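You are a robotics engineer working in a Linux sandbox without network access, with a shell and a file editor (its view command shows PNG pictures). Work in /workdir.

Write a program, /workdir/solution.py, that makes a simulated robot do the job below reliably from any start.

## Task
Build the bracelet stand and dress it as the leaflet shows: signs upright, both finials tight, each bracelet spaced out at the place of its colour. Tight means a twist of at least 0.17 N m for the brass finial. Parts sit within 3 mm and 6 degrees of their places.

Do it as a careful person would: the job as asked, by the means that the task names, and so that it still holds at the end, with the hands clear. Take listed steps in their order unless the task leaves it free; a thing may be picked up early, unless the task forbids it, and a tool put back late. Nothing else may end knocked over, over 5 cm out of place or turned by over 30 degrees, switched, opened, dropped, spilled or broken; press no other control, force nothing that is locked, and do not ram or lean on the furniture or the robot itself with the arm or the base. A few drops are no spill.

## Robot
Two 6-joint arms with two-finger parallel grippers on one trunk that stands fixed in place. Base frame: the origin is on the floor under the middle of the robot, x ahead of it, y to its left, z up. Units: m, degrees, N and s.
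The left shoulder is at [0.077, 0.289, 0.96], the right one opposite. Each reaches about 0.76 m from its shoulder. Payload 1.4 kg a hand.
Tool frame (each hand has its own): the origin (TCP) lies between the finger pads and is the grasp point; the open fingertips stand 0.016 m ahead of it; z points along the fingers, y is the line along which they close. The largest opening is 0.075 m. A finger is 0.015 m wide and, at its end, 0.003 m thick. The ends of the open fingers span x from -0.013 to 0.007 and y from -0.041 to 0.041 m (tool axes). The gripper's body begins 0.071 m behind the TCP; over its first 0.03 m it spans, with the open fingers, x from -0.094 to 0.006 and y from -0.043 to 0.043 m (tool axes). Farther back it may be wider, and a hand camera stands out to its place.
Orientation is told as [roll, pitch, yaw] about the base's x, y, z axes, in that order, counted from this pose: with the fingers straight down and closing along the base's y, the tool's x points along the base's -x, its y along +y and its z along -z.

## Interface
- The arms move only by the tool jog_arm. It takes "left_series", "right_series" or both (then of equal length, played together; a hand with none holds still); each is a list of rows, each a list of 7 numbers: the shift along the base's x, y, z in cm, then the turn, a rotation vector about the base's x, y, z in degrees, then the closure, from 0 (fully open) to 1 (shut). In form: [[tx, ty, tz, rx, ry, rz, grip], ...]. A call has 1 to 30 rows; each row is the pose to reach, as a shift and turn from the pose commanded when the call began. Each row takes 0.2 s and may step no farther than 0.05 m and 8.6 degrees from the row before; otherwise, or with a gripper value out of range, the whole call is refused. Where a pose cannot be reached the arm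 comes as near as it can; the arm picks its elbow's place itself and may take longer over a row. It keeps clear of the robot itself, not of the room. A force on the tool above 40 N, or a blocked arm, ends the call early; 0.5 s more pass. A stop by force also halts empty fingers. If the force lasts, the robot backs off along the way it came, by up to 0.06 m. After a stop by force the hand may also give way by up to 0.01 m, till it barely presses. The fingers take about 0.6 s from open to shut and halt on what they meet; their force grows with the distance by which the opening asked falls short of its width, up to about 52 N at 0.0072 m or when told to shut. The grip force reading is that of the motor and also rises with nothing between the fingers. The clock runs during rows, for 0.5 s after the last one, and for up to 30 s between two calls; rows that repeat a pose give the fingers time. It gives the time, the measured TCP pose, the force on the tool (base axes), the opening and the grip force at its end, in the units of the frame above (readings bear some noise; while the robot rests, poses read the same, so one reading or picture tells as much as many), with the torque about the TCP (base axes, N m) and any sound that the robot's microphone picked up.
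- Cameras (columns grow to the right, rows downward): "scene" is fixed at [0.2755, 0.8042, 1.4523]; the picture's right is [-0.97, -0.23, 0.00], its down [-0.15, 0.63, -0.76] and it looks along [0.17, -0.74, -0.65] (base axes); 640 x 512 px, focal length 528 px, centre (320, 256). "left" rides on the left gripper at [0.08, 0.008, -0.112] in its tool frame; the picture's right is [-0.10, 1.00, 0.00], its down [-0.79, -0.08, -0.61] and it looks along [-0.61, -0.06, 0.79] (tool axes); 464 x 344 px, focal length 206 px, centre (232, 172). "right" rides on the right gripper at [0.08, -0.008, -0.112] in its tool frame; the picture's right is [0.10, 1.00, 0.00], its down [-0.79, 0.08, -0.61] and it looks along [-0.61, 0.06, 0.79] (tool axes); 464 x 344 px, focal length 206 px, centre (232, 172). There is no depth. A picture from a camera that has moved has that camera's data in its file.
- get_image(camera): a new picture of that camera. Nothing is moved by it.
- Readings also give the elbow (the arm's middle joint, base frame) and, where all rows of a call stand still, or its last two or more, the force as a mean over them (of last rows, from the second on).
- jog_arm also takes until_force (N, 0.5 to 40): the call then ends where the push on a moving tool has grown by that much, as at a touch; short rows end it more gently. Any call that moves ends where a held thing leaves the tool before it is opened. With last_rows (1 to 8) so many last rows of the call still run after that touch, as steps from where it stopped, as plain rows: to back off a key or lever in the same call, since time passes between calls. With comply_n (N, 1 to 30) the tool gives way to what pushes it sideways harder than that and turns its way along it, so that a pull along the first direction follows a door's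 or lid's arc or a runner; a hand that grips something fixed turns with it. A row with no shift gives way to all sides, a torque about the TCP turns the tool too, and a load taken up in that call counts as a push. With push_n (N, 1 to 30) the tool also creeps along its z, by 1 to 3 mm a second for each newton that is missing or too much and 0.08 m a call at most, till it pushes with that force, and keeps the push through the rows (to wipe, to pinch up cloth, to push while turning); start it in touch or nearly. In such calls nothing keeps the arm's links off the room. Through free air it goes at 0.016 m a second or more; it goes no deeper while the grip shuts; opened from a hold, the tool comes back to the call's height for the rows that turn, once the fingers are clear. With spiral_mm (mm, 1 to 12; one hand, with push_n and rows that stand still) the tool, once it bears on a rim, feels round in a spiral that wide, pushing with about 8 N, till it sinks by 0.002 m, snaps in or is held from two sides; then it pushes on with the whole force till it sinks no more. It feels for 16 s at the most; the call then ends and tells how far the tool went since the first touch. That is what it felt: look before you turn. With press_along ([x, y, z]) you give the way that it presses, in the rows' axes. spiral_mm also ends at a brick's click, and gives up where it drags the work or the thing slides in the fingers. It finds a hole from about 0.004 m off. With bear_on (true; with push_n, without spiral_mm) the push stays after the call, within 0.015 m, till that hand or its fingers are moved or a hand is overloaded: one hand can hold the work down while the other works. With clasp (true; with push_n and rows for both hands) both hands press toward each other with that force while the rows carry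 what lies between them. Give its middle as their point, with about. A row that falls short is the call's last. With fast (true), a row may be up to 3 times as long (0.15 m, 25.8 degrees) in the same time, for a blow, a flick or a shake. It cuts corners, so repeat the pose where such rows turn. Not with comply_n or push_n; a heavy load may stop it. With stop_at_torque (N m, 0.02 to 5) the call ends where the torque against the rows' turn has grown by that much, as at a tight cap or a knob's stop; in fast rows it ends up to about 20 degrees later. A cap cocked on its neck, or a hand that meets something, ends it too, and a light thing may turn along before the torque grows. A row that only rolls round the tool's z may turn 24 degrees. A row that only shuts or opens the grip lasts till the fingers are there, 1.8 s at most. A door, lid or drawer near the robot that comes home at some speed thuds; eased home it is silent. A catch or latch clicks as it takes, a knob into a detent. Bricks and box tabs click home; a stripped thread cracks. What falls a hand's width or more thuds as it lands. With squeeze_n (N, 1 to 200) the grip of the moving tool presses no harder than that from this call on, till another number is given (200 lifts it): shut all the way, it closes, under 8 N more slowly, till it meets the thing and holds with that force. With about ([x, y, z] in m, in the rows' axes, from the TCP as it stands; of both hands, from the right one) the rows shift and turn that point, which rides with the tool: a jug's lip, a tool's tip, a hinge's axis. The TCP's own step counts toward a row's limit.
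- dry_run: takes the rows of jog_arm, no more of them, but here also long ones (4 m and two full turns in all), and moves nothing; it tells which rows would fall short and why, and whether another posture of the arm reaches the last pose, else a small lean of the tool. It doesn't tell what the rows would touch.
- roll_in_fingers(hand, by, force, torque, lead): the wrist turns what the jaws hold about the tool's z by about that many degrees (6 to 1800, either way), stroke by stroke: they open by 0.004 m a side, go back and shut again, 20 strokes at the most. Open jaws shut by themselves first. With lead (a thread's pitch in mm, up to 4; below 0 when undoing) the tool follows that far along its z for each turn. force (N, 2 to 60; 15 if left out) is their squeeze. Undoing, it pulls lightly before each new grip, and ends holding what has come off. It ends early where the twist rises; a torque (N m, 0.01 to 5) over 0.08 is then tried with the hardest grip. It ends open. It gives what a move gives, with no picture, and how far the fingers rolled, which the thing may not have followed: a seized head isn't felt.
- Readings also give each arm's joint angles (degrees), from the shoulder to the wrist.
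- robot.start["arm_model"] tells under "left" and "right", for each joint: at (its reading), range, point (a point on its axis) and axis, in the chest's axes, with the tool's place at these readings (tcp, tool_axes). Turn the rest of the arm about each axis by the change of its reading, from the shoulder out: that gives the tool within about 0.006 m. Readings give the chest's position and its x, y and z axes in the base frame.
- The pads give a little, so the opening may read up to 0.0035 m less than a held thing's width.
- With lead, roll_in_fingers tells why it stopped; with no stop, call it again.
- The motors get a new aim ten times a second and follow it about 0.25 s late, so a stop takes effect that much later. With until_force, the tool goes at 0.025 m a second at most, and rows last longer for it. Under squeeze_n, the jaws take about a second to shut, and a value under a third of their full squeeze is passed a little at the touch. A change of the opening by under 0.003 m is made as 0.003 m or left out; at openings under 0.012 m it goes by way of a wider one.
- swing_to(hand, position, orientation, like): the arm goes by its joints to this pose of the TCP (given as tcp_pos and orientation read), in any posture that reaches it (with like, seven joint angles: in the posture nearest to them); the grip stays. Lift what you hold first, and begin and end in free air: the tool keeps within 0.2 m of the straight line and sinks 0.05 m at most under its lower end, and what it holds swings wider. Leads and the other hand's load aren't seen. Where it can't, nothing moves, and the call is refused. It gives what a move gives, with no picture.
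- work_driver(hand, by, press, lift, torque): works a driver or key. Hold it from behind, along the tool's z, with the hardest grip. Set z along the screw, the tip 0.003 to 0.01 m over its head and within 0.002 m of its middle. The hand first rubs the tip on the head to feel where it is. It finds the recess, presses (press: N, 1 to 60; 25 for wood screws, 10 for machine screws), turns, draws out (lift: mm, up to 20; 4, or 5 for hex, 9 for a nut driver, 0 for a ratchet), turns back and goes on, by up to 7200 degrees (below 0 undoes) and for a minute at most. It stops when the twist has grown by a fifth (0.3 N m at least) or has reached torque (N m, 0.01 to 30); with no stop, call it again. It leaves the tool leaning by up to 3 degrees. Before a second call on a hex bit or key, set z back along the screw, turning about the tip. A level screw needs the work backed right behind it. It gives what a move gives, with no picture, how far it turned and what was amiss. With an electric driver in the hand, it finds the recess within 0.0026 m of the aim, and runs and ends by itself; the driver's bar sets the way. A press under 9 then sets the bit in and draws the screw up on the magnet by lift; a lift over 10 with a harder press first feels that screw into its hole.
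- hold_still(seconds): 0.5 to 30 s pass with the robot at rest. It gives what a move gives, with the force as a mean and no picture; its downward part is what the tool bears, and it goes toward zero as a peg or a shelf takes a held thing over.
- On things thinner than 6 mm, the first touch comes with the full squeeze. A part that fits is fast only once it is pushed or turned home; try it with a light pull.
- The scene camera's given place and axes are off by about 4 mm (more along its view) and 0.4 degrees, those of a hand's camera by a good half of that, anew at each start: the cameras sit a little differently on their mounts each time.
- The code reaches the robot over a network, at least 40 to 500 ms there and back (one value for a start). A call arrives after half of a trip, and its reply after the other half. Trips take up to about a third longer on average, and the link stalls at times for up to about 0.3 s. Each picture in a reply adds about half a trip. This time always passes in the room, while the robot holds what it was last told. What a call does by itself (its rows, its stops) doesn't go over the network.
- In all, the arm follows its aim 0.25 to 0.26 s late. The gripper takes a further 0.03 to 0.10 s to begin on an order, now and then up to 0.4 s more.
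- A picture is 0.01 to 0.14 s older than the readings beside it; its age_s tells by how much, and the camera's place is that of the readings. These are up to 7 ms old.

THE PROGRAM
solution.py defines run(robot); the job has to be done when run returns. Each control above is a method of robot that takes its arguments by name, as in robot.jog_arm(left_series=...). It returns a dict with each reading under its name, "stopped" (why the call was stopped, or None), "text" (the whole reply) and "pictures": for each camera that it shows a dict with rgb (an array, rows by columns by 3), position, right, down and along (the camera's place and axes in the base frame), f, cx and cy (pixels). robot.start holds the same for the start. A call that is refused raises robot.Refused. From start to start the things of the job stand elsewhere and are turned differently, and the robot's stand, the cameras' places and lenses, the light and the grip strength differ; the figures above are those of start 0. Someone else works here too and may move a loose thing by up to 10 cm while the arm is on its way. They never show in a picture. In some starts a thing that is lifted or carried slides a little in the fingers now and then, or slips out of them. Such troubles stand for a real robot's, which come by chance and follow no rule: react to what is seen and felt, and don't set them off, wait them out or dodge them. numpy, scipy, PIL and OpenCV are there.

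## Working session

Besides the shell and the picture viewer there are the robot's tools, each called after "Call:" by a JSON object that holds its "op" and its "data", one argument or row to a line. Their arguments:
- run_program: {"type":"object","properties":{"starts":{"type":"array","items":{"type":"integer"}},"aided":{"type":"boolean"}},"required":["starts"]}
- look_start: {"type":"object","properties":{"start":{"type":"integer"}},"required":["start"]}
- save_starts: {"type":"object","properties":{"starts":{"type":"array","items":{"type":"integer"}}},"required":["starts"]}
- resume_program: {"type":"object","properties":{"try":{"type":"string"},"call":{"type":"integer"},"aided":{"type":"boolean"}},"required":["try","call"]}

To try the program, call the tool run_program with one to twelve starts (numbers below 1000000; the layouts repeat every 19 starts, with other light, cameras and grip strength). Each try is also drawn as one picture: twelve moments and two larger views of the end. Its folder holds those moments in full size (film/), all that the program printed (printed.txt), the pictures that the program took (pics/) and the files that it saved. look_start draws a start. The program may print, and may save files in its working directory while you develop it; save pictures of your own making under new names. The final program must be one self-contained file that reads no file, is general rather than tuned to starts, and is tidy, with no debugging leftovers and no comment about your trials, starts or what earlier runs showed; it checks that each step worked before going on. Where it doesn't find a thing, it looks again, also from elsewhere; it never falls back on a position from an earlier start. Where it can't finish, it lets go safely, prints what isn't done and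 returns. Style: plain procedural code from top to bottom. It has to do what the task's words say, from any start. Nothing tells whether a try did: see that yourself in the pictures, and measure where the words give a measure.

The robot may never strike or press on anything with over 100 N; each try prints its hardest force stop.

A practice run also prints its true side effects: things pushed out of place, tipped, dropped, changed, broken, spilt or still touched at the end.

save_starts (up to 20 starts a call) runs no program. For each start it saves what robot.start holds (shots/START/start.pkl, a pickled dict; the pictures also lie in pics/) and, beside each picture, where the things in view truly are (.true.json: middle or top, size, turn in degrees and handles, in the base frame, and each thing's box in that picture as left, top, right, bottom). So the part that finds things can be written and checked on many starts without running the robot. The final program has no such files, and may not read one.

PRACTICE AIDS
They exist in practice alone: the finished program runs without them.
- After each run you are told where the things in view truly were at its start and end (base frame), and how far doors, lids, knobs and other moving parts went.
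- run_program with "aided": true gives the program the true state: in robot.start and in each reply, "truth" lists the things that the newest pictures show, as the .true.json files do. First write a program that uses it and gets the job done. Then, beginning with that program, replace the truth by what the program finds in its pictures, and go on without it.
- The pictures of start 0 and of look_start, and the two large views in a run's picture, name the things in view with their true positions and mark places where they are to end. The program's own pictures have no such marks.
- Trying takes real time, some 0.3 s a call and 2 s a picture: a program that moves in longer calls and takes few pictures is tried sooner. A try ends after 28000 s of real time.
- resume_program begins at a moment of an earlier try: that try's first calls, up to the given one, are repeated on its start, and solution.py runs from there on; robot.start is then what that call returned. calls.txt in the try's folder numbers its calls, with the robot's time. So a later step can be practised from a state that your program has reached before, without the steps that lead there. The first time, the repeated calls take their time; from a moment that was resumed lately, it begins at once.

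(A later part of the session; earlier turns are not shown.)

```bash
cd /workdir/dev; cat src/p3_vision.py
```

```text
# ---------------------------------------------------------------- pictures

def colour_tables():
    """For each colour bin: how much likelier each material is than the background, and which dye it shows."""
    bins = np.stack(np.meshgrid(*[low + (np.arange(n) + 0.5) * step for low, step, n in COLOUR_BINS], indexing="ij"), -1)
    bins, model = bins.reshape(-1, 1, 3), np.array(list(MATERIALS.values()))
    spread = np.sqrt(model[:, 3:] ** 2 + (np.array([0.015, 0.02, 0]) * (0.7 - np.minimum(bins[..., 2:], 0))) ** 2)
    likely = np.exp(-0.5 * (((bins - model[:, :3]) / spread) ** 2).sum(-1)) / spread.prod(-1) + 1
    verdicts = np.clip(np.log(2 * likely / (likely.mean(1) + likely[:, 0])[:, None]) / 1.5, -1, 1)
    walnut, oak, paper, laced = [verdicts[:, MATERIAL[name]] for name in ("walnut", "oak", "paper", "laced")]
    tints, rays = bins[:, 0, :2] - LACE, np.array(list(HUES.values())) - LACE
    dyes = (unit(tints) @ unit(rays).T > 0.95) & ((np.linalg.norm(tints, axis=1) > 0.3) & (np.maximum(walnut, oak) < 0.3))[:, None]
    laced[:] = np.max([2 * dyes.any(1) - 1, laced, 0.5 * paper], 0)
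    return verdicts.astype(np.float32), dyes


LACE = (0.12, -0.17)
HUES = {"teal": (-1.0, 0.08), "blue": (-0.4, 0.6), "purple": (0.43, 0.55), "red": (0.85, -0.02),
        "orange": (0.75, -0.52), "yellow": (0.22, -1.1), "green": (-0.6, -0.6)}
COLOUR_BINS = [(-1.0, 0.025, 104), (-1.5, 0.03, 84), (-3.0, 0.25, 14)]
COLOUR_TABLE, DYE_TABLE = colour_tables()


def project(picture, X):
    return X[..., :2] / np.maximum(X[..., 2:], 1e-3) * picture["f"] + picture["centre"]


def in_sight(picture, X, pixels):
    """Whether points fall on a part of the picture that the gripper leaves free, and their places in it."""
    rows, columns = picture["free"].shape
    u = np.clip(pixels[..., 0] + 0.5, 0, columns - 1).astype(np.int32)
    v = np.clip(pixels[..., 1] + 0.5, 0, rows - 1).astype(np.int32)
    place = v * columns + u
    return picture["free"].ravel()[place] & (X[..., 2] > 0.02), place


def gripper_pieces(width):
    """Corners of convex pieces (tool frame) that cover the fingers and the gripper's body."""
    tip = np.array([[5, 0, 15], [-10, 0, 15], [5, 3, 15], [5, 8, -12], [-26, 0, -8], [5, 0, -30]]) / 1000
    root = np.array([[5, 8, -12], [5, 24, -50], [5, 0, -60], [5, 14, -70], [-26, 0, -8], [-48, 0, -29], [-92, 0, -48]]) / 1000
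    body = np.array([[x, y, z] for x, z in ((7, -64), (7, -95), (-94, -50), (-94, -95)) for y in (-44, 44)]) / 1000
    return [(piece + [0, width / 2, 0]) * [1, side, 1] for piece in (tip, root) for side in (-1, 1)] + [body]


def develop(shot, hand, mount, width, way):
    """A picture made ready for fitting: colour bins, edge directions and the part that the gripper leaves free."""
    seen_from = pose(Rotation.from_matrix(np.array([shot["right"], shot["down"], shot["along"]]).T).as_matrix(), shot["position"])
    smooth = cv2.GaussianBlur(shot["rgb"].astype(np.float32), (0, 0), 0.6)
    picture = {"hand": hand, "q": inverse(hand, seen_from @ inv(CAMERA_MOUNT[hand])), "way": way, "width": width,
               "smooth": np.round(smooth).astype(np.uint8), "f": shot["f"], "centre": np.array([shot["cx"], shot["cy"]]) - 0.5}
    free = np.zeros(smooth.shape[:2], np.uint8)
    free[3:-3, 3:-3] = 1
    for piece in gripper_pieces(width):
        outline = cv2.convexHull(np.round(project(picture, put(inv(mount), piece))).astype(np.int32))
        cv2.fillPoly(free, [outline], 0)
        cv2.polylines(free, [outline], True, 0, 5)
    picture["free"] = free > 0
    shade = np.log(smooth + 12)
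    du, dv = cv2.Sobel(shade, cv2.CV_32F, 1, 0) / 8, cv2.Sobel(shade, cv2.CV_32F, 0, 1) / 8
    uu, vv, uv = [cv2.GaussianBlur(product.sum(-1), (0, 0), 1.3) for product in (du * du, dv * dv, du * dv)]
    picture["grain"] = np.float16(np.stack([uu - vv, 2 * uv], -1) / (uu + vv + 0.004)[..., None]).reshape(-1, 2)
    return picture


def tints_of(picture, places=slice(None)):
    """Log red/green, log blue/green and log brightness of pixels."""
    shade = np.log(picture["smooth"].reshape(-1, 3)[places] + np.float32(12))
    return shade @ np.float32([[1, 0, 1 / 3], [-1, -1, 1 / 3], [0, 1, 1 / 3]])


def table_pixels(picture, eye):
    """Tints of the pixels that look at the stretch of table in front of the robot."""
    x, y = np.meshgrid(np.arange(0.3, 0.72, 0.01), np.arange(-0.5, 0.6, 0.01))
    X = put(inv(eye), np.stack([x.ravel(), y.ravel(), np.full(x.size, TABLE_Z)], -1))
    seen, place = in_sight(picture, X, project(picture, X))
    return tints_of(picture, place[seen])


def balance(picture, eye, cast):
    """Refer the colours to those of the table top, and bin them."""
    tints = table_pixels(picture, eye)
    tints = tints[np.abs(tints[:, :2] - cast[:2]).max(1) < 0.06]
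    level = np.percentile(tints[:, 2], 75) if len(tints) > 150 else cast[2]
    tints = (tints_of(picture) - np.float32([cast[0], cast[1], level])).T
    index = [np.clip((tint - low) / step, 0, n - 1).astype(int) for tint, (low, step, n) in zip(tints, COLOUR_BINS)]
    picture["bins"] = np.ravel_multi_index(index, [n for _, _, n in COLOUR_BINS]).astype(np.int32)


# ---------------------------------------------------------------- fitting shapes to pictures

def first_hit(eye, ways, frames, halves):
    """How far along each way from the eye it meets each box, in lengths of that way."""
    back = inv(frames)
    start, ways = put(back, [eye]), ways @ np.swapaxes(back[:, :3, :3], 1, 2) + 1e-12
    a, b = (-halves[:, None] - start) / ways, (halves[:, None] - start) / ways
    enter, leave = np.minimum(a, b).max(-1), np.maximum(a, b).min(-1)
    return np.where((enter < leave) & (enter > 0), enter, np.inf)


def view_of(picture, eye, covers=()):
    """A picture with its camera's pose, and the depth at which known things (kind, pose) cover it."""
    view = {"picture": picture, "eye": eye, "depth": np.full(picture["free"].size, 9, np.float16)}
    for kind, T in covers:
        cover(view, kind, T)
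    return view


def cover(view, kind, T):
    picture = view["picture"]
    depth = view["depth"].reshape(picture["free"].shape)
    for frame, half in zip(inv(view["eye"]) @ T @ SHAPES[kind]["frames"], SHAPES[kind]["cores"] + 0.001):
        corners = put(frame, CORNERS * half)
        pixels = np.clip(project(picture, corners), 0, depth.shape[::-1])
        (u0, v0), (u1, v1) = pixels.min(0).astype(int), np.ceil(pixels.max(0)).astype(int)
        if corners[:, 2].max() > 0 and u1 > u0 and v1 > v0:
            flat = (np.stack(np.meshgrid(np.arange(u0, u1, 2), np.arange(v0, v1, 2)), -1) + 0.5 - picture["centre"]) / picture["f"]
            hits = first_hit(np.zeros(3), np.insert(flat.reshape(-1, 2), 2, 1, 1), frame[None], half[None]).reshape(flat.shape[:2])
            depth[v0:v1, u0:u1] = np.minimum(depth[v0:v1, u0:u1], hits.repeat(2, 0).repeat(2, 1)[:v1 - v0, :u1 - u0])


def edges_in_view(view, T, edges):
    """Pixels and normals of edge samples at poses T in the camera, and which are outlines or creases in sight."""
    picture = view["picture"]
    X, turn = put(T, edges[:, :3]), np.swapaxes(T[..., :3, :3], -1, -2)
    eye = inv(T)[..., None, :3, 3]
    sight = unit(edges[:, :3] - eye)
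    a, b = (sight * edges[:, 6:9]).sum(-1), (sight * edges[:, 9:12]).sum(-1)
    pixels, along = project(picture, X), edges[:, 3:6] @ turn
    normal = unit((along[..., :2] * X[..., 2:] - X[..., :2] * along[..., 2:])[..., ::-1] * [1, -1])
    seen, place = in_sight(picture, X, pixels)
    seen &= view["depth"][place] > X[..., 2] - 0.004
    outline = seen & np.where(edges[:, 12] > 0, a * b < 0, (np.minimum(a, b) < -0.1) & ((a * b < 0) | (a == b)))
    crease = seen & ~outline & (edges[:, 12] == 0) & (np.maximum(a, b) < 0)
    return pixels, normal, place, outline, crease


def likeness(kind, poses, views, samples=120):
    """How well a shape at each pose fits the colours and edges of the views (-1 to 1), and how much of it is seen."""
    skin, edges = SHAPES[kind]["skin"][:samples], SHAPES[kind]["edges"][:2 * samples]
    sums = np.zeros((4, len(poses)))
    for view in views:
        picture, cameras = view["picture"], inv(view["eye"]) @ poses
        ahead = np.nonzero(cameras[:, 2, 3] > 0.3 * np.linalg.norm(cameras[:, :3, 3], axis=1))[0]
        for some in np.array_split(ahead, len(ahead) // 1000 + 1):
            T = cameras[some]
            X = put(T, skin[:, :3])
            seen, place = in_sight(picture, X, project(picture, X))
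            facing = -(unit(X) * (skin[:, 3:6] @ np.swapaxes(T[:, :3, :3], 1, 2))).sum(-1)
            near = 1 / np.maximum(np.linalg.norm(T[:, :3, 3], axis=1), 0.3) ** 2
            weight = seen * np.maximum(facing, 0) * (view["depth"][place] > X[..., 2] - 0.004)
            sums[0, some] += near * (weight * COLOUR_TABLE[picture["bins"][place], skin[:, 6].astype(int)]).sum(1)
            sums[1, some] += near * weight.sum(1)
            _, normal, place, outline, _ = edges_in_view(view, T, edges)
            grain = picture["grain"][place]
            agree = grain[..., 0] * (normal[..., 0] ** 2 - normal[..., 1] ** 2) + grain[..., 1] * 2 * normal.prod(-1)
            sums[2, some] += near * (outline * agree).sum(1)
            sums[3, some] += near * outline.sum(1)
    doubt = 0.25 * len(skin)
    return sums[0] / (sums[1] + doubt), sums[2] / (sums[3] + doubt)


def trace(view, kind, T, reach):
    """Look across each visible edge sample for the nearest clear edge in the picture."""
    picture, form = view["picture"], SHAPES[kind]
    edges = form["edges"]
    pixels, normal, _, outline, crease = edges_in_view(view, inv(view["eye"]) @ T, edges)
    seen = np.nonzero(outline | crease & (reach < 4))[0]
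    eye = (inv(T) @ view["eye"])[:3, 3]
    seen = seen[(first_hit(eye, edges[seen, :3] - eye, form["frames"], form["cores"]) > 0.995).all(0)]
    if not len(seen):
        return None
    pixels, normal, steps = pixels[seen], normal[seen], np.arange(-reach - 1, reach + 1.01, 0.5)
    profile = np.float32(0)
    for aside in (-1.2, 0, 1.2):
        where = (pixels[:, None] + normal[:, None] * steps[:, None] + aside * normal[:, None, ::-1] * [1, -1]).astype(np.float32)
        profile = profile + cv2.remap(picture["smooth"], where[..., 0], where[..., 1], cv2.INTER_LINEAR, borderMode=cv2.BORDER_REPLICATE) / 3
    slope = np.linalg.norm(profile[:, 2:] - profile[:, :-2], axis=-1)
    before, peak, after, steps = slope[:, :-2], slope[:, 1:-1], slope[:, 2:], steps[2:-2]
    strength = peak / (profile[:, 2:-2].mean(-1) + 25) * ((peak >= before) & (peak >= after))
    best = (np.sqrt(strength) * np.exp(-0.5 * (steps / (0.8 * reach)) ** 2)).argmax(1)
    a, b, c, strength = [array[np.arange(len(best)), best] for array in (before, peak, after, strength)]
    offset = steps[best] + 0.5 * np.clip(0.5 * (a - c) / (a - 2 * b + c - 1e-6), -0.5, 0.5)
    return {"points": edges[seen, :3], "pixels": pixels + normal * offset[:, None], "normal": normal, "which": seen,
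            "weight": np.clip((strength - 0.04) / 0.2, 0, 1) * np.where(outline[seen], 1, 0.4), "outline": outline[seen]}


def refine(kind, start, views, spread, reach=4, axes=None, guess=None):
    """Fit a shape's pose to the edges in the views. The pose may leave the start by the spread (3 mm, 3 degrees)
    in the given axes. Gives the pose, the share of outline found, its number of samples and the fit's information."""
    axes = pose(p=start[:3, 3]) if axes is None else axes
    stiffness = np.diag((np.array(spread, float) * np.repeat([0.001, np.pi / 180], 3)) ** -2.0)
    T, reaches = start if guess is None else guess, [reach * 0.62 ** k for k in range(8) if reach * 0.62 ** k > 2.2] + [2, 2]
    for reach in reaches:
        traces = [(view, trace(view, kind, T, reach)) for view in views]
        traces = [(view, found) for view, found in traces if found]
        if not traces:
            return start, 0.0, 0, np.zeros((6, 6))
        scale = max(0.35 * reach - 0.1, 0.6)
        for _ in range(3):
            information, pull, misses = np.zeros((6, 6)), np.zeros(6), []
            for view, found in traces:
                camera = inv(view["eye"]) @ axes
                local = put(inv(axes) @ T, found["points"])
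                X, normal = put(camera, local), found["normal"]
                miss = ((found["pixels"] - project(view["picture"], X)) * normal).sum(1)
                slope = np.c_[normal, -(normal * X[:, :2]).sum(1) / X[:, 2]] * view["picture"]["f"] / X[:, 2:] @ camera[:3, :3]
                J = np.c_[slope, np.cross(local, slope)]
                weight = found["weight"] / (1 + (miss / scale) ** 2) ** 2 / (2 * scale) ** 2
                information += J.T @ (J * weight[:, None])
                pull += J.T @ (weight * miss)
                misses.append(((np.abs(miss) < 1) & (found["weight"] > 0.1))[found["outline"]])
            off = inv(axes) @ T @ inv(start) @ axes
            step = np.linalg.solve(information + stiffness, pull - stiffness @ np.r_[off[:3, 3], np.radians(turn_of(off))])
            T = axes @ pose(rot(np.degrees(step[3:])), step[:3]) @ inv(axes) @ T
    hits = np.concatenate(misses)
    return T, hits.sum() / (len(hits) + 3), len(hits), information


# ---------------------------------------------------------------- finding things on the table

CELL = 0.004
SHARES_ROOM = [{"bracelet", "tray"}, {"short post", "tall post", "holder"}, {"cream sign", "black sign", "red sign", "rack"}]
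TABLE = np.array([[0.1, -0.8], [1.0, 0.8]])


def on_table(points, margin):
    return ((points[..., :2] >= TABLE[0] + margin) & (points[..., :2] <= TABLE[1] - margin)).all(-1)


def chart(views, low, high):
    """A grid over part of the table, for which the views' verdicts on each material are gathered height by height."""
    return {"views": views, "low": np.array(low), "size": np.ceil((np.array(high) - low) / CELL).astype(int), "layers": {}}


def layer(grid, level):
    if level not in grid["layers"]:
        x, y = np.meshgrid(*[grid["low"][k] + CELL * np.arange(grid["size"][k]) for k in (0, 1)], indexing="ij")
        points = np.stack([x.ravel(), y.ravel(), np.full(x.size, TABLE_Z + 2 * CELL * level)], -1)
        total, weights = np.zeros((x.size, len(MATERIALS)), np.float32), np.full(x.size, 1, np.float32)
        for view in grid["views"]:
            X = put(inv(view["eye"]), points)
            seen, place = in_sight(view["picture"], X, project(view["picture"], X))
            seen = np.nonzero(seen & (view["depth"][place] > X[:, 2] - 0.01))[0]
            weight = (np.maximum((X[seen] ** 2).sum(1), 0.09) ** -1.5).astype(np.float32) / 3
            total[seen] += weight[:, None] * COLOUR_TABLE[view["picture"]["bins"][place[seen]]]
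            weights[seen] += weight
        grid["layers"][level] = (total / weights[:, None]).T.reshape(-1, *x.shape).copy()
    return grid["layers"][level]


def yaws_for(kind, rest):
    period = RESTS[kind][rest][1]
    return spaced(period / 2, np.clip(0.35 / SHAPES[kind]["radius"], 5, 15))


def hunches(kind, rest, grid, count):
    """The poses on the grid, lying in one way, whose colours fit best."""
    resting, skin = RESTS[kind][rest][0], SHAPES[kind]["skin"]
    best, best_yaw = np.full(grid["size"], -1.0), np.zeros(grid["size"])
    for yaw in yaws_for(kind, rest):
        T = spin(z=yaw) @ resting
        shown = skin[skin[:, 3:6] @ T[:3, :3].T @ [-0.5, 0, 0.85] > 0.2][:48]
        score = np.zeros(grid["size"], np.float32)
        for (x, y, z), material in zip(put(T, shown[:, :3]) / CELL, shown[:, 6].astype(int)):
            score += np.roll(layer(grid, round(z / 2))[material], (-round(x), -round(y)), (0, 1)) / len(shown)
        best_yaw[score > best], best = yaw, np.maximum(best, score)
    cells = np.argwhere((best >= cv2.dilate(best, np.ones((3, 3)))) & (best > -0.3))
    cells = cells[np.argsort(-best[tuple(cells.T)])]
    cells = cells[on_table(grid["low"] + CELL * cells, 0.0)][:count]
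    places = np.c_[grid["low"] + CELL * cells, np.full(len(cells), TABLE_Z)]
    return pose(rot(best_yaw[tuple(cells.T)][:, None] * AXES[2]), places) @ resting


def scatter(T, spread, count, axes=None):
    """Poses strewn about a pose by the spread (3 mm, 3 degrees) in the given axes; the first is the pose itself."""
    steps = np.random.default_rng(1).normal(size=(count, 6)) * spread * (np.arange(count) > 0)[:, None]
    axes = pose(p=T[:3, 3]) if axes is None else axes
    return axes @ nudge(steps) @ inv(axes) @ T


def best_views(views, T, count=5):
    """The views that show a place from nearest and with least in the way."""
    merits = []
    for view in views:
        X = put(inv(view["eye"]), T[:3, 3] + CORNERS * 0.02)
        seen, place = in_sight(view["picture"], X, project(view["picture"], X))
        merits.append((seen & (view["depth"][place] > X[:, 2] - 0.03)).mean() / np.linalg.norm(X[0]) ** 2)
    return [views[k] for k in np.argsort(merits)[::-1][:count] if merits[k] > 0]


def settle_on(kind, T, views, spread):
    """Search about a pose, then fit the edges. Gives the pose and its merit."""
    for part in (1, 0.4):
        poses = scatter(T, part * np.array(spread), 120)
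        T = poses[np.argmax(sum(likeness(kind, poses, views, 60)))]
    T, found, _, _ = refine(kind, T, views, np.maximum(spread, 0.3), 3)
    colour, edge = likeness(kind, T[None], views, 200)
    return T, float(found + colour[0] + 2 * edge[0]) / 4


def closeness(kind, T, views):
    """How closely clear edges and the right colours lie where a thing at this pose would show them (up to 1)."""
    marks = [np.zeros(3)]
    for view in views:
        if found := trace(view, kind, T, 2):
            miss = ((found["pixels"] - project(view["picture"], put(inv(view["eye"]) @ T, found["points"]))) * found["normal"]).sum(1)
            marks.append((np.sqrt(found["weight"]) * np.exp(-(miss / 0.7) ** 2))[found["outline"]])
    return float(0.75 * np.concatenate(marks).mean() + 0.25 * likeness(kind, T[None], views, 200)[0][0])


def track(kind, start, views, spread, axes=None):
    """Fit a thing that is seen from near by: where it should be, unless a pose about there fits clearly better."""
    poses = scatter(start, spread, 400, axes)
    guesses = [start, start, *poses[np.argsort(-sum(likeness(kind, poses, views, 60)))[:3]]]
    fits = [refine(kind, start, views, spread, reach, axes, guess)[0] for guess, reach in zip(guesses, (3, 8, 5, 5, 5))]
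    merits = np.array([closeness(kind, T, views) for T in fits])
    best = np.argmax(merits + [0.08, 0, 0, 0, 0])
    return fits[best], merits[best]


def is_vacant(kind, poses, without=()):
    """Whether a thing could be at each pose, given those that are known."""
    mates = [other for group in SHARES_ROOM if kind in group for other in group - {kind}]
    skip = [name for name, thing in THINGS.items() if thing["kind"] in mates or thing["state"] in ("held", "guessed") or name in without]
    centres = np.array([thing["pose"][:3, 3] for name, thing in THINGS.items() if name not in skip])
    apart = np.linalg.norm(poses[..., None, :3, 3] - centres, axis=-1).min(-1)
    return (thing_room(kind, poses, ["table", *skip]) > -0.005) & (apart > min(0.02, SHAPES[kind]["radius"]) * (1 + 4 * (kind == "tray")))


def try_poses(kind, rest, poses, scores, views, tries):
    """Fit the most promising of these poses. Gives (merit, rest, pose) for each."""
    radius, found, taken = SHAPES[kind]["radius"], [], []
    slack, turn = max(4, 40 * radius), np.clip(0.25 / radius, 2.5, 10)
    spread = [slack, slack, 2 if rest == "upright" and kind != "tray" else 0, 0, 0, turn]
    poses = poses[np.argsort(-scores)[:200]]
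    for T in poses[is_vacant(kind, poses)]:
        if len(taken) < tries and all(gap(T, other)[0] > 0.0045 * slack for other in taken):
            taken.append(T)
            T, merit = settle_on(kind, T, best_views(views, T), spread)
            found.append((merit, rest, T))
    return found


def set_down(thing):
    """Put a thing at the height at which it rests; a bracelet stands higher in a tray than on the table."""
    T, height = thing["pose"], RESTS[thing["kind"]][thing["rest"]][0][2, 3]
    if (thing["kind"], thing["rest"]) == ("bracelet", "upright"):
        trays = [put(inv(tray["pose"]), [T[:3, 3]])[0, :2] for tray in THINGS.values() if tray["kind"] == "tray"]
        height = 0.038 if any((np.abs(place) < [0.1, 0.03]).all() for place in trays) else 0.0325
    thing["pose"] = moved(T, (TABLE_Z + height - T[2, 3]) * AXES[2])


def find(kind, views, rests, tries=6):
    """Likely poses of a kind of thing anywhere on the table."""
    grid, found = chart(views, TABLE[0] - 0.05, TABLE[1]), []
    for rest in rests:
        poses = hunches(kind, rest, grid, 200)
        found += try_poses(kind, rest, poses, sum(likeness(kind, poses, views, 60)), views, tries)
    return found


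def search(kind, views, rests, centre, reach):
    """The same near one place, by trying every pose there."""
    steps, found = spaced(reach, max(0.005, 0.06 * SHAPES[kind]["radius"])), []
    places = np.array([[centre[0] + x, centre[1] + y, TABLE_Z] for x in steps for y in steps if np.hypot(x, y) <= reach])
    near = best_views(views, pose(p=centre), 4)
    for rest in rests:
        poses = np.vstack([moved(spin(z=yaw) @ RESTS[kind][rest][0], places) for yaw in yaws_for(kind, rest)])
        found += try_poses(kind, rest, poses, sum(likeness(kind, poses, near, 30)), views, 3)
    return found


def hues_of(T, views):
    """For a bracelet, the share of its outside that shows each colour; white is the lack of any."""
    skin, dyes = SHAPES["bracelet"]["skin"], [np.zeros((20, len(HUES)))]
    skin = skin[skin[:, 6] == MATERIAL["laced"]]
    for view in best_views(views, T, 8):
        camera = inv(view["eye"]) @ T
        X = put(camera, skin[:, :3])
        seen, place = in_sight(view["picture"], X, project(view["picture"], X))
        seen &= (view["depth"][place] > X[:, 2] - 0.006) & ((unit(X) * (skin[:, 3:6] @ camera[:3, :3].T)).sum(1) < -0.2)
        dyes.append(DYE_TABLE[view["picture"]["bins"][place[seen]]])
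    shares = np.sqrt(np.vstack(dyes).mean(0))
    return dict(zip([*HUES, "white"], [*shares, 0.45 - shares.max()]))


def find_table(grid):
    """Note the stretch that the table top covers."""
    bare = cv2.morphologyEx((layer(grid, 0)[MATERIAL["table"]] > 0.15).astype(np.uint8), cv2.MORPH_OPEN, np.ones((3, 3)))
    x, y = [grid["low"][k] + CELL * np.arange(grid["size"][k]) for k in (0, 1)]
    near = x[np.argmax(bare[:, np.abs(y) < 0.55].mean(1) > 0.12)]
    across = y[bare[(x > near) & (x < near + 0.4)].mean(0) > 0.3]
    TABLE[:] = [[near, across.min(initial=-0.5)], [near + 0.65, across.max(initial=0.5)]]


def odd_spots(views):
    """Places on the table where something lies that isn't known, the oddest first."""
    grid = chart(views, TABLE[0] + 0.008, TABLE[1] - 0.02)
    odd = cv2.GaussianBlur(np.maximum(0.2 - layer(grid, 0)[MATERIAL["table"]], 0), (0, 0), 4)
    cells, spots = np.argwhere(odd > -1)[np.argsort(-odd.ravel())[:np.count_nonzero(odd > 0.1)]], []
    places = np.c_[grid["low"] + CELL * cells, np.full(len(cells), TABLE_Z + 0.02)]
    places = places[room_round(places[:, None], 0.0, ["table", "unknown"]) > 0.01] if len(cells) else places
    while len(places):
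        spots.append(places[0])
        places = places[np.linalg.norm(places - places[0], axis=1) > 0.05]
    return spots
```

```bash
cd /workdir/dev; cat src/p4_calib.py src/p5_room.py src/p6_move.py
```

```text
# ---------------------------------------------------------------- where the hands truly are

# An arm's errors (degrees and mm), row by row: joint zeros, its mount's shift and turn, its camera's shift and turn,
# and the joints' backlash, flex and play. Each has a usual value and a spread.
ERROR_MEAN = np.array([[0, 0.37, 0.29, -0.3, 0, 0], [0, 0, 0, 0, -0.97, 0], [0, 0, 0, 0, 0, 0],
                       [-0.12, -0.02, 0, -0.01, -0.05, -0.05], [0, -0.04, -0.05, -0.18, 0, 0], [0, 0, 0, -0.14, -0.19, 0]])
ERROR_SPREAD = np.array([[0.6, 0.6, 0.6, 2.5, 2, 3], [8, 5, 2.5, 0.3, 0.35, 0], [0.4, 0.4, 0.4, 0.3, 0.3, 0.3],
                         [0.07] * 6, [0, 0.03, 0.03, 0.2, 0.2, 0], [0, 0, 0, 0.15, 0.15, 0]])
ARMS = {hand: {"errors": ERROR_MEAN, "mount": CAMERA_MOUNT[hand]} for hand in SIDE}


def joint_error(hand, q, way, errors):
    zeros, _, _, backlash, flex, play = errors
    torque = weight_torque(hand, q)
    return zeros + backlash * way + flex * torque + play * np.tanh(10 * torque)


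def mount_error(hand, errors):
    return pose(p=shoulder(hand)) @ nudge(errors[1]) @ pose(p=-shoulder(hand))


def true_tool(hand, q, way=0.0, errors=None):
    """The pose of the tool at these joint readings, after the joints last moved this way."""
    errors = ARMS[hand]["errors"] if errors is None else errors
    return mount_error(hand, errors) @ forward(hand, q + joint_error(hand, q, way, errors))


def joints_for(hand, T, way=0.0):
    """The joint readings at which the tool truly has this pose; NaN where there are none."""
    errors = ARMS[hand]["errors"]
    q = inverse(hand, inv(mount_error(hand, errors)) @ T)
    return q - joint_error(hand, q - errors[0], way, errors)


def camera_on(hand, errors=None):
    errors = ARMS[hand]["errors"] if errors is None else errors
    return nudge(errors[2]) @ ARMS[hand]["mount"]


def eye_of(picture, errors=None):
    return true_tool(picture["hand"], picture["q"], picture["way"], errors) @ camera_on(picture["hand"], errors)


def fit_mount(hand, pictures):
    """Find the camera's place on the gripper from pictures of the open fingers."""
    views = [view_of({**picture, "free": np.ones_like(picture["free"])}, CAMERA_MOUNT[hand]) for picture in pictures]
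    fingers = refine("fingers", np.eye(4), views, [2.5, 2.5, 2.5, 0.02, 0.02, 0.02], 10)[0]
    ARMS[hand]["mount"] = inv(fingers) @ CAMERA_MOUNT[hand]


def fit_cast(hand, pictures):
    """Find the colour that this camera gives to the table top."""
    tints = np.vstack([table_pixels(picture, eye_of(picture)) for picture in pictures])
    ARMS[hand]["cast"] = np.median(tints[tints[:, 2] > np.percentile(tints[:, 2], 45)], 0)
    for picture in pictures:
        balance(picture, eye_of(picture), ARMS[hand]["cast"])


def rough_errors(hand, pictures):
    """Search for the joint zeros at which all pictures show the base in one place. Gives that pose, or None."""
    ARMS[hand]["errors"] = ERROR_MEAN
    fit_cast(hand, pictures)
    views = [view_of(picture, eye_of(picture)) for picture in pictures]
    poses = hunches("slab", "upright", chart(views, (0.1, -0.5), (0.85, 0.55)), 20)
    if not len(poses):
        return None
    start = poses[np.argmax(sum(likeness("slab", poses, views)))]
    random, mean, spread = np.random.default_rng(2), np.zeros(12), np.eye(12)
    for _ in range(9):
        z = random.multivariate_normal(mean, spread, 250)
        errors = np.repeat(ERROR_MEAN[:, None], len(z), 1)
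        errors[0] += z[:, :6] * ERROR_SPREAD[0]
        errors[1, :, :3] += z[:, 6:9] * ERROR_SPREAD[1, :3]
        poses = start @ nudge(np.c_[25 * z[:, 9:11], np.zeros((len(z), 3)), 5 * z[:, 11]])
        score = sum(sum(likeness("slab", view["eye"] @ inv(eye_of(view["picture"], errors)) @ poses, [view], 80)) for view in views)
        best = np.argsort(0.03 * (z[:, :9] ** 2).sum(1) - score)[:30]
        mean, spread = z[best].mean(0), 0.75 * np.cov(z[best].T) + 0.25 * spread
    ARMS[hand]["errors"] = errors[:, best].mean(1)
    return poses[best[0]]


def sighting(picture, kind, T, reach):
    """The base's pose in the camera by one picture alone, or None if that isn't clear."""
    view = view_of(picture, eye_of(picture))
    T, share, count, information = refine(kind, T, [view], [10, 10, 10, 3, 3, 3], reach, view["eye"])
    if share < 0.8 or count < 60:
        return None
    noise = np.diag(np.repeat([0.0003, np.radians(0.06)], 3) ** 2) * (1 if kind == "base" else 25)
    weight = np.linalg.cholesky(np.linalg.inv(np.linalg.inv(information + np.eye(6)) + noise)).T
    return picture["q"], picture["way"], inv(view["eye"]) @ T, weight


def fit_errors(sightings, base):
    """Fit the arms' errors and the base's pose to the sightings of each hand. Gives the pose and each one's misfit."""
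    stacks = {hand: [np.array(part) for part in zip(*found)] for hand, found in sightings.items()}
    errors_in = lambda z: zip(stacks, ERROR_MEAN + ERROR_SPREAD * z[3:].reshape(-1, 6, 6))
    base_in = lambda z: base @ nudge(np.array([z[0], z[1], 0, 0, 0, z[2]]))

    def misfits(z):
        rows = []
        for hand, errors in errors_in(z):
            q, way, seen, weight = stacks[hand]
            off = seen @ inv(base_in(z)) @ true_tool(hand, q, way, errors) @ camera_on(hand, errors)
            rows.append(np.einsum("nij,nj->ni", weight, np.c_[off[:, :3, 3], np.radians(turn_of(off))]))
        return np.vstack(rows)

    def eased(z):
        rows = misfits(z)
        return np.r_[(rows / (1 + (rows ** 2).sum(1, keepdims=True) / 25) ** 0.35).ravel(), z[3:]]

    start = [(ARMS[hand]["errors"] - ERROR_MEAN).ravel() / np.maximum(ERROR_SPREAD.ravel(), 1e-6) for hand in stacks]
    z = least_squares(eased, np.concatenate([np.zeros(3)] + start), ftol=1e-3, max_nfev=30).x
    for hand, errors in errors_in(z):
        ARMS[hand]["errors"] = errors
    return base_in(z), np.linalg.norm(misfits(z), axis=1)


def calibrate(pictures, base, rounds=(("base", 5), ("base", 3))):
    """Improve the errors of the arms that took these pictures. Gives the base's pose, or None if they don't agree on one."""
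    for kind, reach in rounds:
        found = {}
        for picture in pictures:
            found.setdefault(picture["hand"], []).extend(filter(None, [sighting(picture, kind, base, reach)]))
        if min(map(len, found.values())) < 4:
            return None
        base, misfits = fit_errors(found, pose(rot([0, 0, yaw_of(base)]), np.r_[base[:2, 3], TABLE_Z + 0.028]))
    return base if np.median(misfits) < 5 else None


def first_calibration(hand, pictures):
    """The same for an arm of which nothing is known yet."""
    base = rough_errors(hand, pictures)
    if base is None or (base := calibrate(pictures, base, (("slab", 8), ("slab", 5)))) is None:
        return None
    views = best_views([view_of(picture, eye_of(picture)) for picture in pictures], base, 8)
    fits = [settle_on("base", base @ spin(z=yaw), views, [2, 2, 0, 0, 0, 1]) for yaw in (0, 90, 180, 270)]
    return calibrate(pictures, max(fits, key=lambda fit: fit[1])[0])


# ---------------------------------------------------------------- room to move

THINGS = {"trunk": {"kind": "trunk", "pose": np.eye(4), "state": "fixed"}}
# A finger row by row: tool z, the x where it begins, and its thickness (mm).
FINGER = [(16, -9, 3), (8, -14, 4.5), (0, -19, 6), (-10, -26, 8), (-20, -37, 11), (-30, -49, 15), (-40, -69, 19), (-48, -92, 22)]
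FINGER_POINTS = np.array([[x, y, z, 0] for z, low, thick in FINGER for x in np.linspace(low, 6, 3 - low // 40) for y in (0, thick)]) / 1000
BODY_BALLS = np.array([[x, y, -86, 15] for x in (-79, -56, -32, -9) for y in (-28, 0, 28)]
                      + [[x, y, z, 0] for x in (-94, 6) for y in (-43, -21, 0, 21, 43) for z in (-71, -101)]
                      + [[-44, 0, z, 34] for z in (-115, -140, -166)] + [[x, 0, -122, 10] for x in (10, 30, 50)]) / 1000


def arm_balls(hand, q, width):
    """Centres (..., n, 3) and radii of balls that cover an arm from the elbow to the fingertips,
    and the centres of the hand's balls as the robot itself reckons them."""
    elbow, knuckle, wrist, tool = chain(hand, q + ARMS[hand]["errors"][0])
    finger = FINGER_POINTS + [0, width / 2, 0, 0]
    own = np.vstack([finger, finger * [1, -1, 1, 1], BODY_BALLS, [0.085, 0.008 * SIDE[hand], -0.119, 0.02]])
    forearm = np.stack([elbow + part * (knuckle - elbow) for part in (0, 0.25, 0.5, 0.75, 1)], -2)
    centres = np.concatenate([put(true_tool(hand, q), own[:, :3]), put(wrist, [[-0.045, 0, 0], [0, 0, -0.037]]), forearm], -2)
    return centres, np.r_[own[:, 3], 0.04, 0.04, 0.06, 0.06, 0.055, 0.05, 0.05], put(forward(hand, q), own[:, :3])


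def room_round(points, radii, skip=(), close=()):
    """The least distance from each set of points (..., n, 3) to the table and the things, up to 0.04 m.
    The things named as close are meant to be come near, so their distance counts for more."""
    flat, radii = points.reshape(-1, 3), np.broadcast_to(radii, points.shape[:-1]).ravel()
    room = np.full(len(flat), 0.04)
    if "table" not in skip:
        room = np.minimum(room, (flat[:, 2] - radii - TABLE_Z) * (8 if "table" in close else 1))
    for name, thing in THINGS.items():
        if name not in skip and thing["state"] != "held":
            frames, halves, middles = SHAPES[thing["kind"]]["solids"]
            near = np.linalg.norm(flat - thing["pose"][:3, 3], axis=1) - radii < SHAPES[thing["kind"]]["radius"] + 0.04
            if near.any():
                apart = distance_to((thing["pose"] @ frames, halves, middles), flat[near]) - radii[near]
                room[near] = np.minimum(room[near], apart * (8 if name in close else 1))
    return room.reshape(points.shape[:-1]).min(-1, initial=0.04)


def arm_room(hand, q, width, skip=(), close=()):
    """The same for an arm, which also has to keep off both shoulders and the robot's guard round its trunk."""
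    centres, radii, reckoned = arm_balls(hand, q, width)
    guard = distance_to(SHAPES["guard"]["solids"], reckoned.reshape(-1, 3)).reshape(reckoned.shape[:-1]) - radii[:-7] - 0.008
    other = np.linalg.norm(centres - shoulder(OTHER[hand]), axis=-1) - radii - 0.11
    own = np.linalg.norm(centres[..., :-5, :] - shoulder(hand), axis=-1) - radii[:-5] - 0.075
    return np.min([room_round(centres, radii, skip, close), other.min(-1), own.min(-1), guard.min(-1)], 0)


def thing_room(kind, poses, skip=(), close=()):
    """The same for a thing at these poses."""
    form = SHAPES[kind]
    return room_round(put(poses, np.vstack([form["edges"][:90, :3], form["skin"][:40, :3]])), 0.0, skip, close)


def load_room(hand, q):
    """The room round an arm as it now grips, with what it holds."""
    arm = ARMS[hand]
    room = arm_room(hand, q, max(arm["width"], FULL_OPEN * (1 - arm["grip"])))
    return np.minimum(room, thing_room(THINGS[arm["held"]]["kind"], true_tool(hand, q) @ arm["hold"])) if arm["held"] else room


def strain(q):
    """How awkward a posture is; infinite if it is out of range."""
    margin = np.minimum(q - JOINT_RANGE[:, 0], JOINT_RANGE[:, 1] - q) - [0, 0, 20, 0, 10, 0]
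    cost = (np.maximum(1 - margin / 20, 0) ** 2).sum(-1) + (((q - [0, 30, 80, 40, 90, 0]) / [150, 150, 150, 200, 120, 250]) ** 2).sum(-1)
    return np.where((margin > 2.5).all(-1), cost, np.inf)


def is_free(hand, a, b, ends, wanted):
    """Whether the straight way between two postures has the wanted room, of which less is asked near the route's ends."""
    q = np.linspace(a, b, int(np.abs(b - a).max() / 1.5) + 2)
    asked = np.min([room - 0.003 + 0.002 * np.maximum(np.abs(q - end).max(1) - 3, 0) for end, room in ends], 0)
    return all((load_room(hand, q[k::4]) > np.minimum(asked[k::4], wanted)).all() for k in range(min(4, len(q))))


def route(hand, start, goal, wanted):
    """Postures by which the arm gets from one posture to another with the wanted room; None if there are none."""
    ends = [(q, load_room(hand, q)) for q in (start, goal)]
    if is_free(hand, start, goal, ends, wanted):
        return [goal]
    random = np.random.default_rng(3)
    parts = np.clip(random.uniform(-0.4, 1.4, (600, 1)), 0, 1)
    tools = true_tool(hand, start + parts * (goal - start))
    steps = (random.normal(size=(600, 6)) * [50, 50, 60, 12, 12, 15] + [-20, 0, 80, 0, 0, 0]) * random.uniform(0.1, 1.6, (600, 1))
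    exits = [moved(T, length * way) for T in true_tool(hand, np.array([start, goal])) for way in (AXES[2], -T[:3, 2]) for length in (0.03, 0.07, 0.12)]
    nodes = joints_for(hand, np.vstack([exits, pose(rot(steps[:, 3:]) @ tools[:, :3, :3], tools[:, :3, 3] + steps[:, :3] / 1000)]))
    nodes = nodes[np.isfinite(strain(nodes))]
    nodes = np.vstack([start, goal, nodes[load_room(hand, nodes) > wanted + 0.003][:150]])
    lengths = np.linalg.norm((nodes[:, None] - nodes) * [1, 1, 1, 0.6, 0.6, 0.3], axis=-1) + 8
    tried = set()
    for _ in range(400):
        before = dijkstra(lengths, indices=1, directed=False, return_predecessors=True)[1]
        if before[0] < 0:
            break
        way = [0]
        while way[-1] != 1:
            way.append(before[way[-1]])
        for i, j in zip(way, way[1:]):
            if (i, j) not in tried and not is_free(hand, nodes[i], nodes[j], ends, wanted):
                lengths[i, j] = lengths[j, i] = np.inf
                break
            tried.add((i, j))
        else:
            return list(nodes[way[1:]])
    return None


# ---------------------------------------------------------------- moving the arms

STIFFNESS = np.array([80, 80, 80, 10, 10, 10.0])
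TOOL_FLIP = np.diag([-1.0, 1, -1])


def note(reply):
    """Keep both arms' readings, and the way in which each joint last moved."""
    for hand, arm in ARMS.items():
        R = Rotation.from_euler("xyz", reply[hand + "_orientation"], degrees=True).as_matrix() @ TOOL_FLIP
        q = inverse(hand, pose(R, reply[hand + "_tcp_pos"]))
        step = q - arm.get("q", q)
        arm["way"] = np.where(np.abs(step) > 0.15, np.sign(step), arm.get("way", 0.0))
        arm["q"], arm["width"], arm["twist"] = q, reply[hand + "_width"], reply[hand + "_torque"][2]


def tool_of(hand):
    return true_tool(hand, ARMS[hand]["q"], ARMS[hand]["way"])


def swing(robot, hand, q):
    """Send the arm to a posture near by, which also makes its aim known again."""
    T, now = forward(hand, q), ARMS[hand]["q"]
    angles = Rotation.from_matrix(T[:3, :3] @ TOOL_FLIP).as_euler("xyz", degrees=True)
    note(robot.swing_to(hand=hand, position=T[:3, 3].tolist(), orientation=angles.tolist(), like=np.insert(now, 2, 0).tolist()))
    ARMS[hand]["aim"] = np.array(q)


def play(robot, hand, aims, **options):
    """Give the motors these aims one after another, with rows in between where a step is too long."""
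    arm, rows = ARMS[hand], []
    aims = np.clip(aims, JOINT_RANGE[:, 0] + 0.3, JOINT_RANGE[:, 1] - 0.3)
    for a, b in zip(np.vstack([arm["aim"], aims]), aims):
        length, angle = gap(forward(hand, a), forward(hand, b))
        rows += list(np.linspace(a, b, int(max(length / 0.04, angle / 7, np.abs(b - a).max() / 8)) + 2)[1:])
    for part in np.array_split(rows, (len(rows) + 29) // 30):
        start, tools = forward(hand, arm["aim"]), forward(hand, part)
        series = np.c_[100 * (tools[:, :3, 3] - start[:3, 3]), turn_of(tools @ inv(start)), np.full(len(part), arm["grip"])]
        reply = robot.jog_arm(**{hand + "_series": series.tolist()}, **options)
        note(reply)
        arm["aim"] = part[-1]
        if trouble := reply["stopped"] or [reply[key] for key in reply if "out of reach" in key]:
            swing(robot, hand, arm["q"])
            raise RuntimeError(f"the {hand} arm was stopped: {trouble}")
    return reply


def lead(hand, q, way):
    """How far beyond a posture the aim has to lie for joints that move this way to get there against friction."""
    torque = weight_torque(hand, q)
    band = [0.51, 0.56, 0.95, 0.66, 0.8, 0.82] + np.abs(torque) * [0, 0.1, 0, 0.39, 0, 0]
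    return way * band + [0, 0.17, -0.12, 0.12, 0, 0] + torque * [0, 0.06, 0, 0.27, 1.8, 0]


def bearing(hand, q, wrench, point):
    """How far beyond a posture the aim has to lie for the arm to bear with this force and torque on a point in the room."""
    force, lever = wrench[:3], point - true_tool(hand, q)[:3, 3]
    return np.degrees(jacobian(hand, q).T @ np.r_[force, wrench[3:] + np.cross(lever, force)] / STIFFNESS)


def follow(robot, hand, postures, extra=0.0):
    """Lead the joints through these postures, one a row, and let them rest at the last."""
    path, way, ways = np.vstack([ARMS[hand]["q"], postures]), np.zeros(6), []
    for k in range(1, len(path)):
        ahead = path[min(k + 1, len(path) - 1)] - path[k - 1]
        way = np.where(np.abs(ahead) > 0.06, np.sign(ahead), way)
        ways.append(way)
    aims = path[1:] + lead(hand, path[1:], np.array(ways)) + extra
    return play(robot, hand, np.vstack([aims, aims[-1], aims[-1], aims[-1] - lead(hand, path[-1], way) + lead(hand, path[-1], 0)]))


def eased(length, angle, pace):
    """Fractions of a way, one a row, that start and end gently."""
    t = np.linspace(0, 1, int(max(length / pace, angle / (180 * pace))) + 4)[1:]
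    return 6 * t ** 2 - 8 * t ** 3 + 3 * t ** 4


def glide(robot, hand, goal, pace=0.012):
    """Move the tool in a straight line to a pose."""
    start = tool_of(hand)
    way = np.sign(joints_for(hand, goal) - ARMS[hand]["q"])
    postures = joints_for(hand, blend(start, goal, eased(*gap(start, goal), pace)), way)
    if not np.isfinite(postures).all():
        raise RuntimeError(f"out of the {hand} arm's reach")
    follow(robot, hand, postures)


def travel(robot, hand, goal):
    """Move the arm to a posture by a free way; the narrower the way, the slower."""
    start = ARMS[hand]["q"]
    for wanted in (0.025, 0.012, 0.005):
        if corners := route(hand, start, goal, wanted):
            legs = [a + eased(np.abs(b - a).max() / 180, 0, 0.007 + 0.6 * wanted)[:, None] * (b - a) for a, b in zip([start] + corners, corners)]
            return follow(robot, hand, np.vstack(legs))
    raise RuntimeError(f"no free way for the {hand} arm")


def grip(robot, hand, opening, squeeze=200):
    """Set the fingers to an opening; at 0 they close on what is between them."""
    ARMS[hand]["grip"] = float(np.clip(1 - opening / FULL_OPEN, 0, 1))
    play(robot, hand, [ARMS[hand]["aim"]] * 3, squeeze_n=squeeze)


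def snap(robot, hand):
    """Take a picture with a hand's camera."""
    arm = ARMS[hand]
    picture = develop(robot.get_image(camera=hand)["pictures"][hand], hand, arm["mount"], arm["width"], arm["way"])
    if "cast" in arm:
        balance(picture, eye_of(picture), arm["cast"])
    return picture
```

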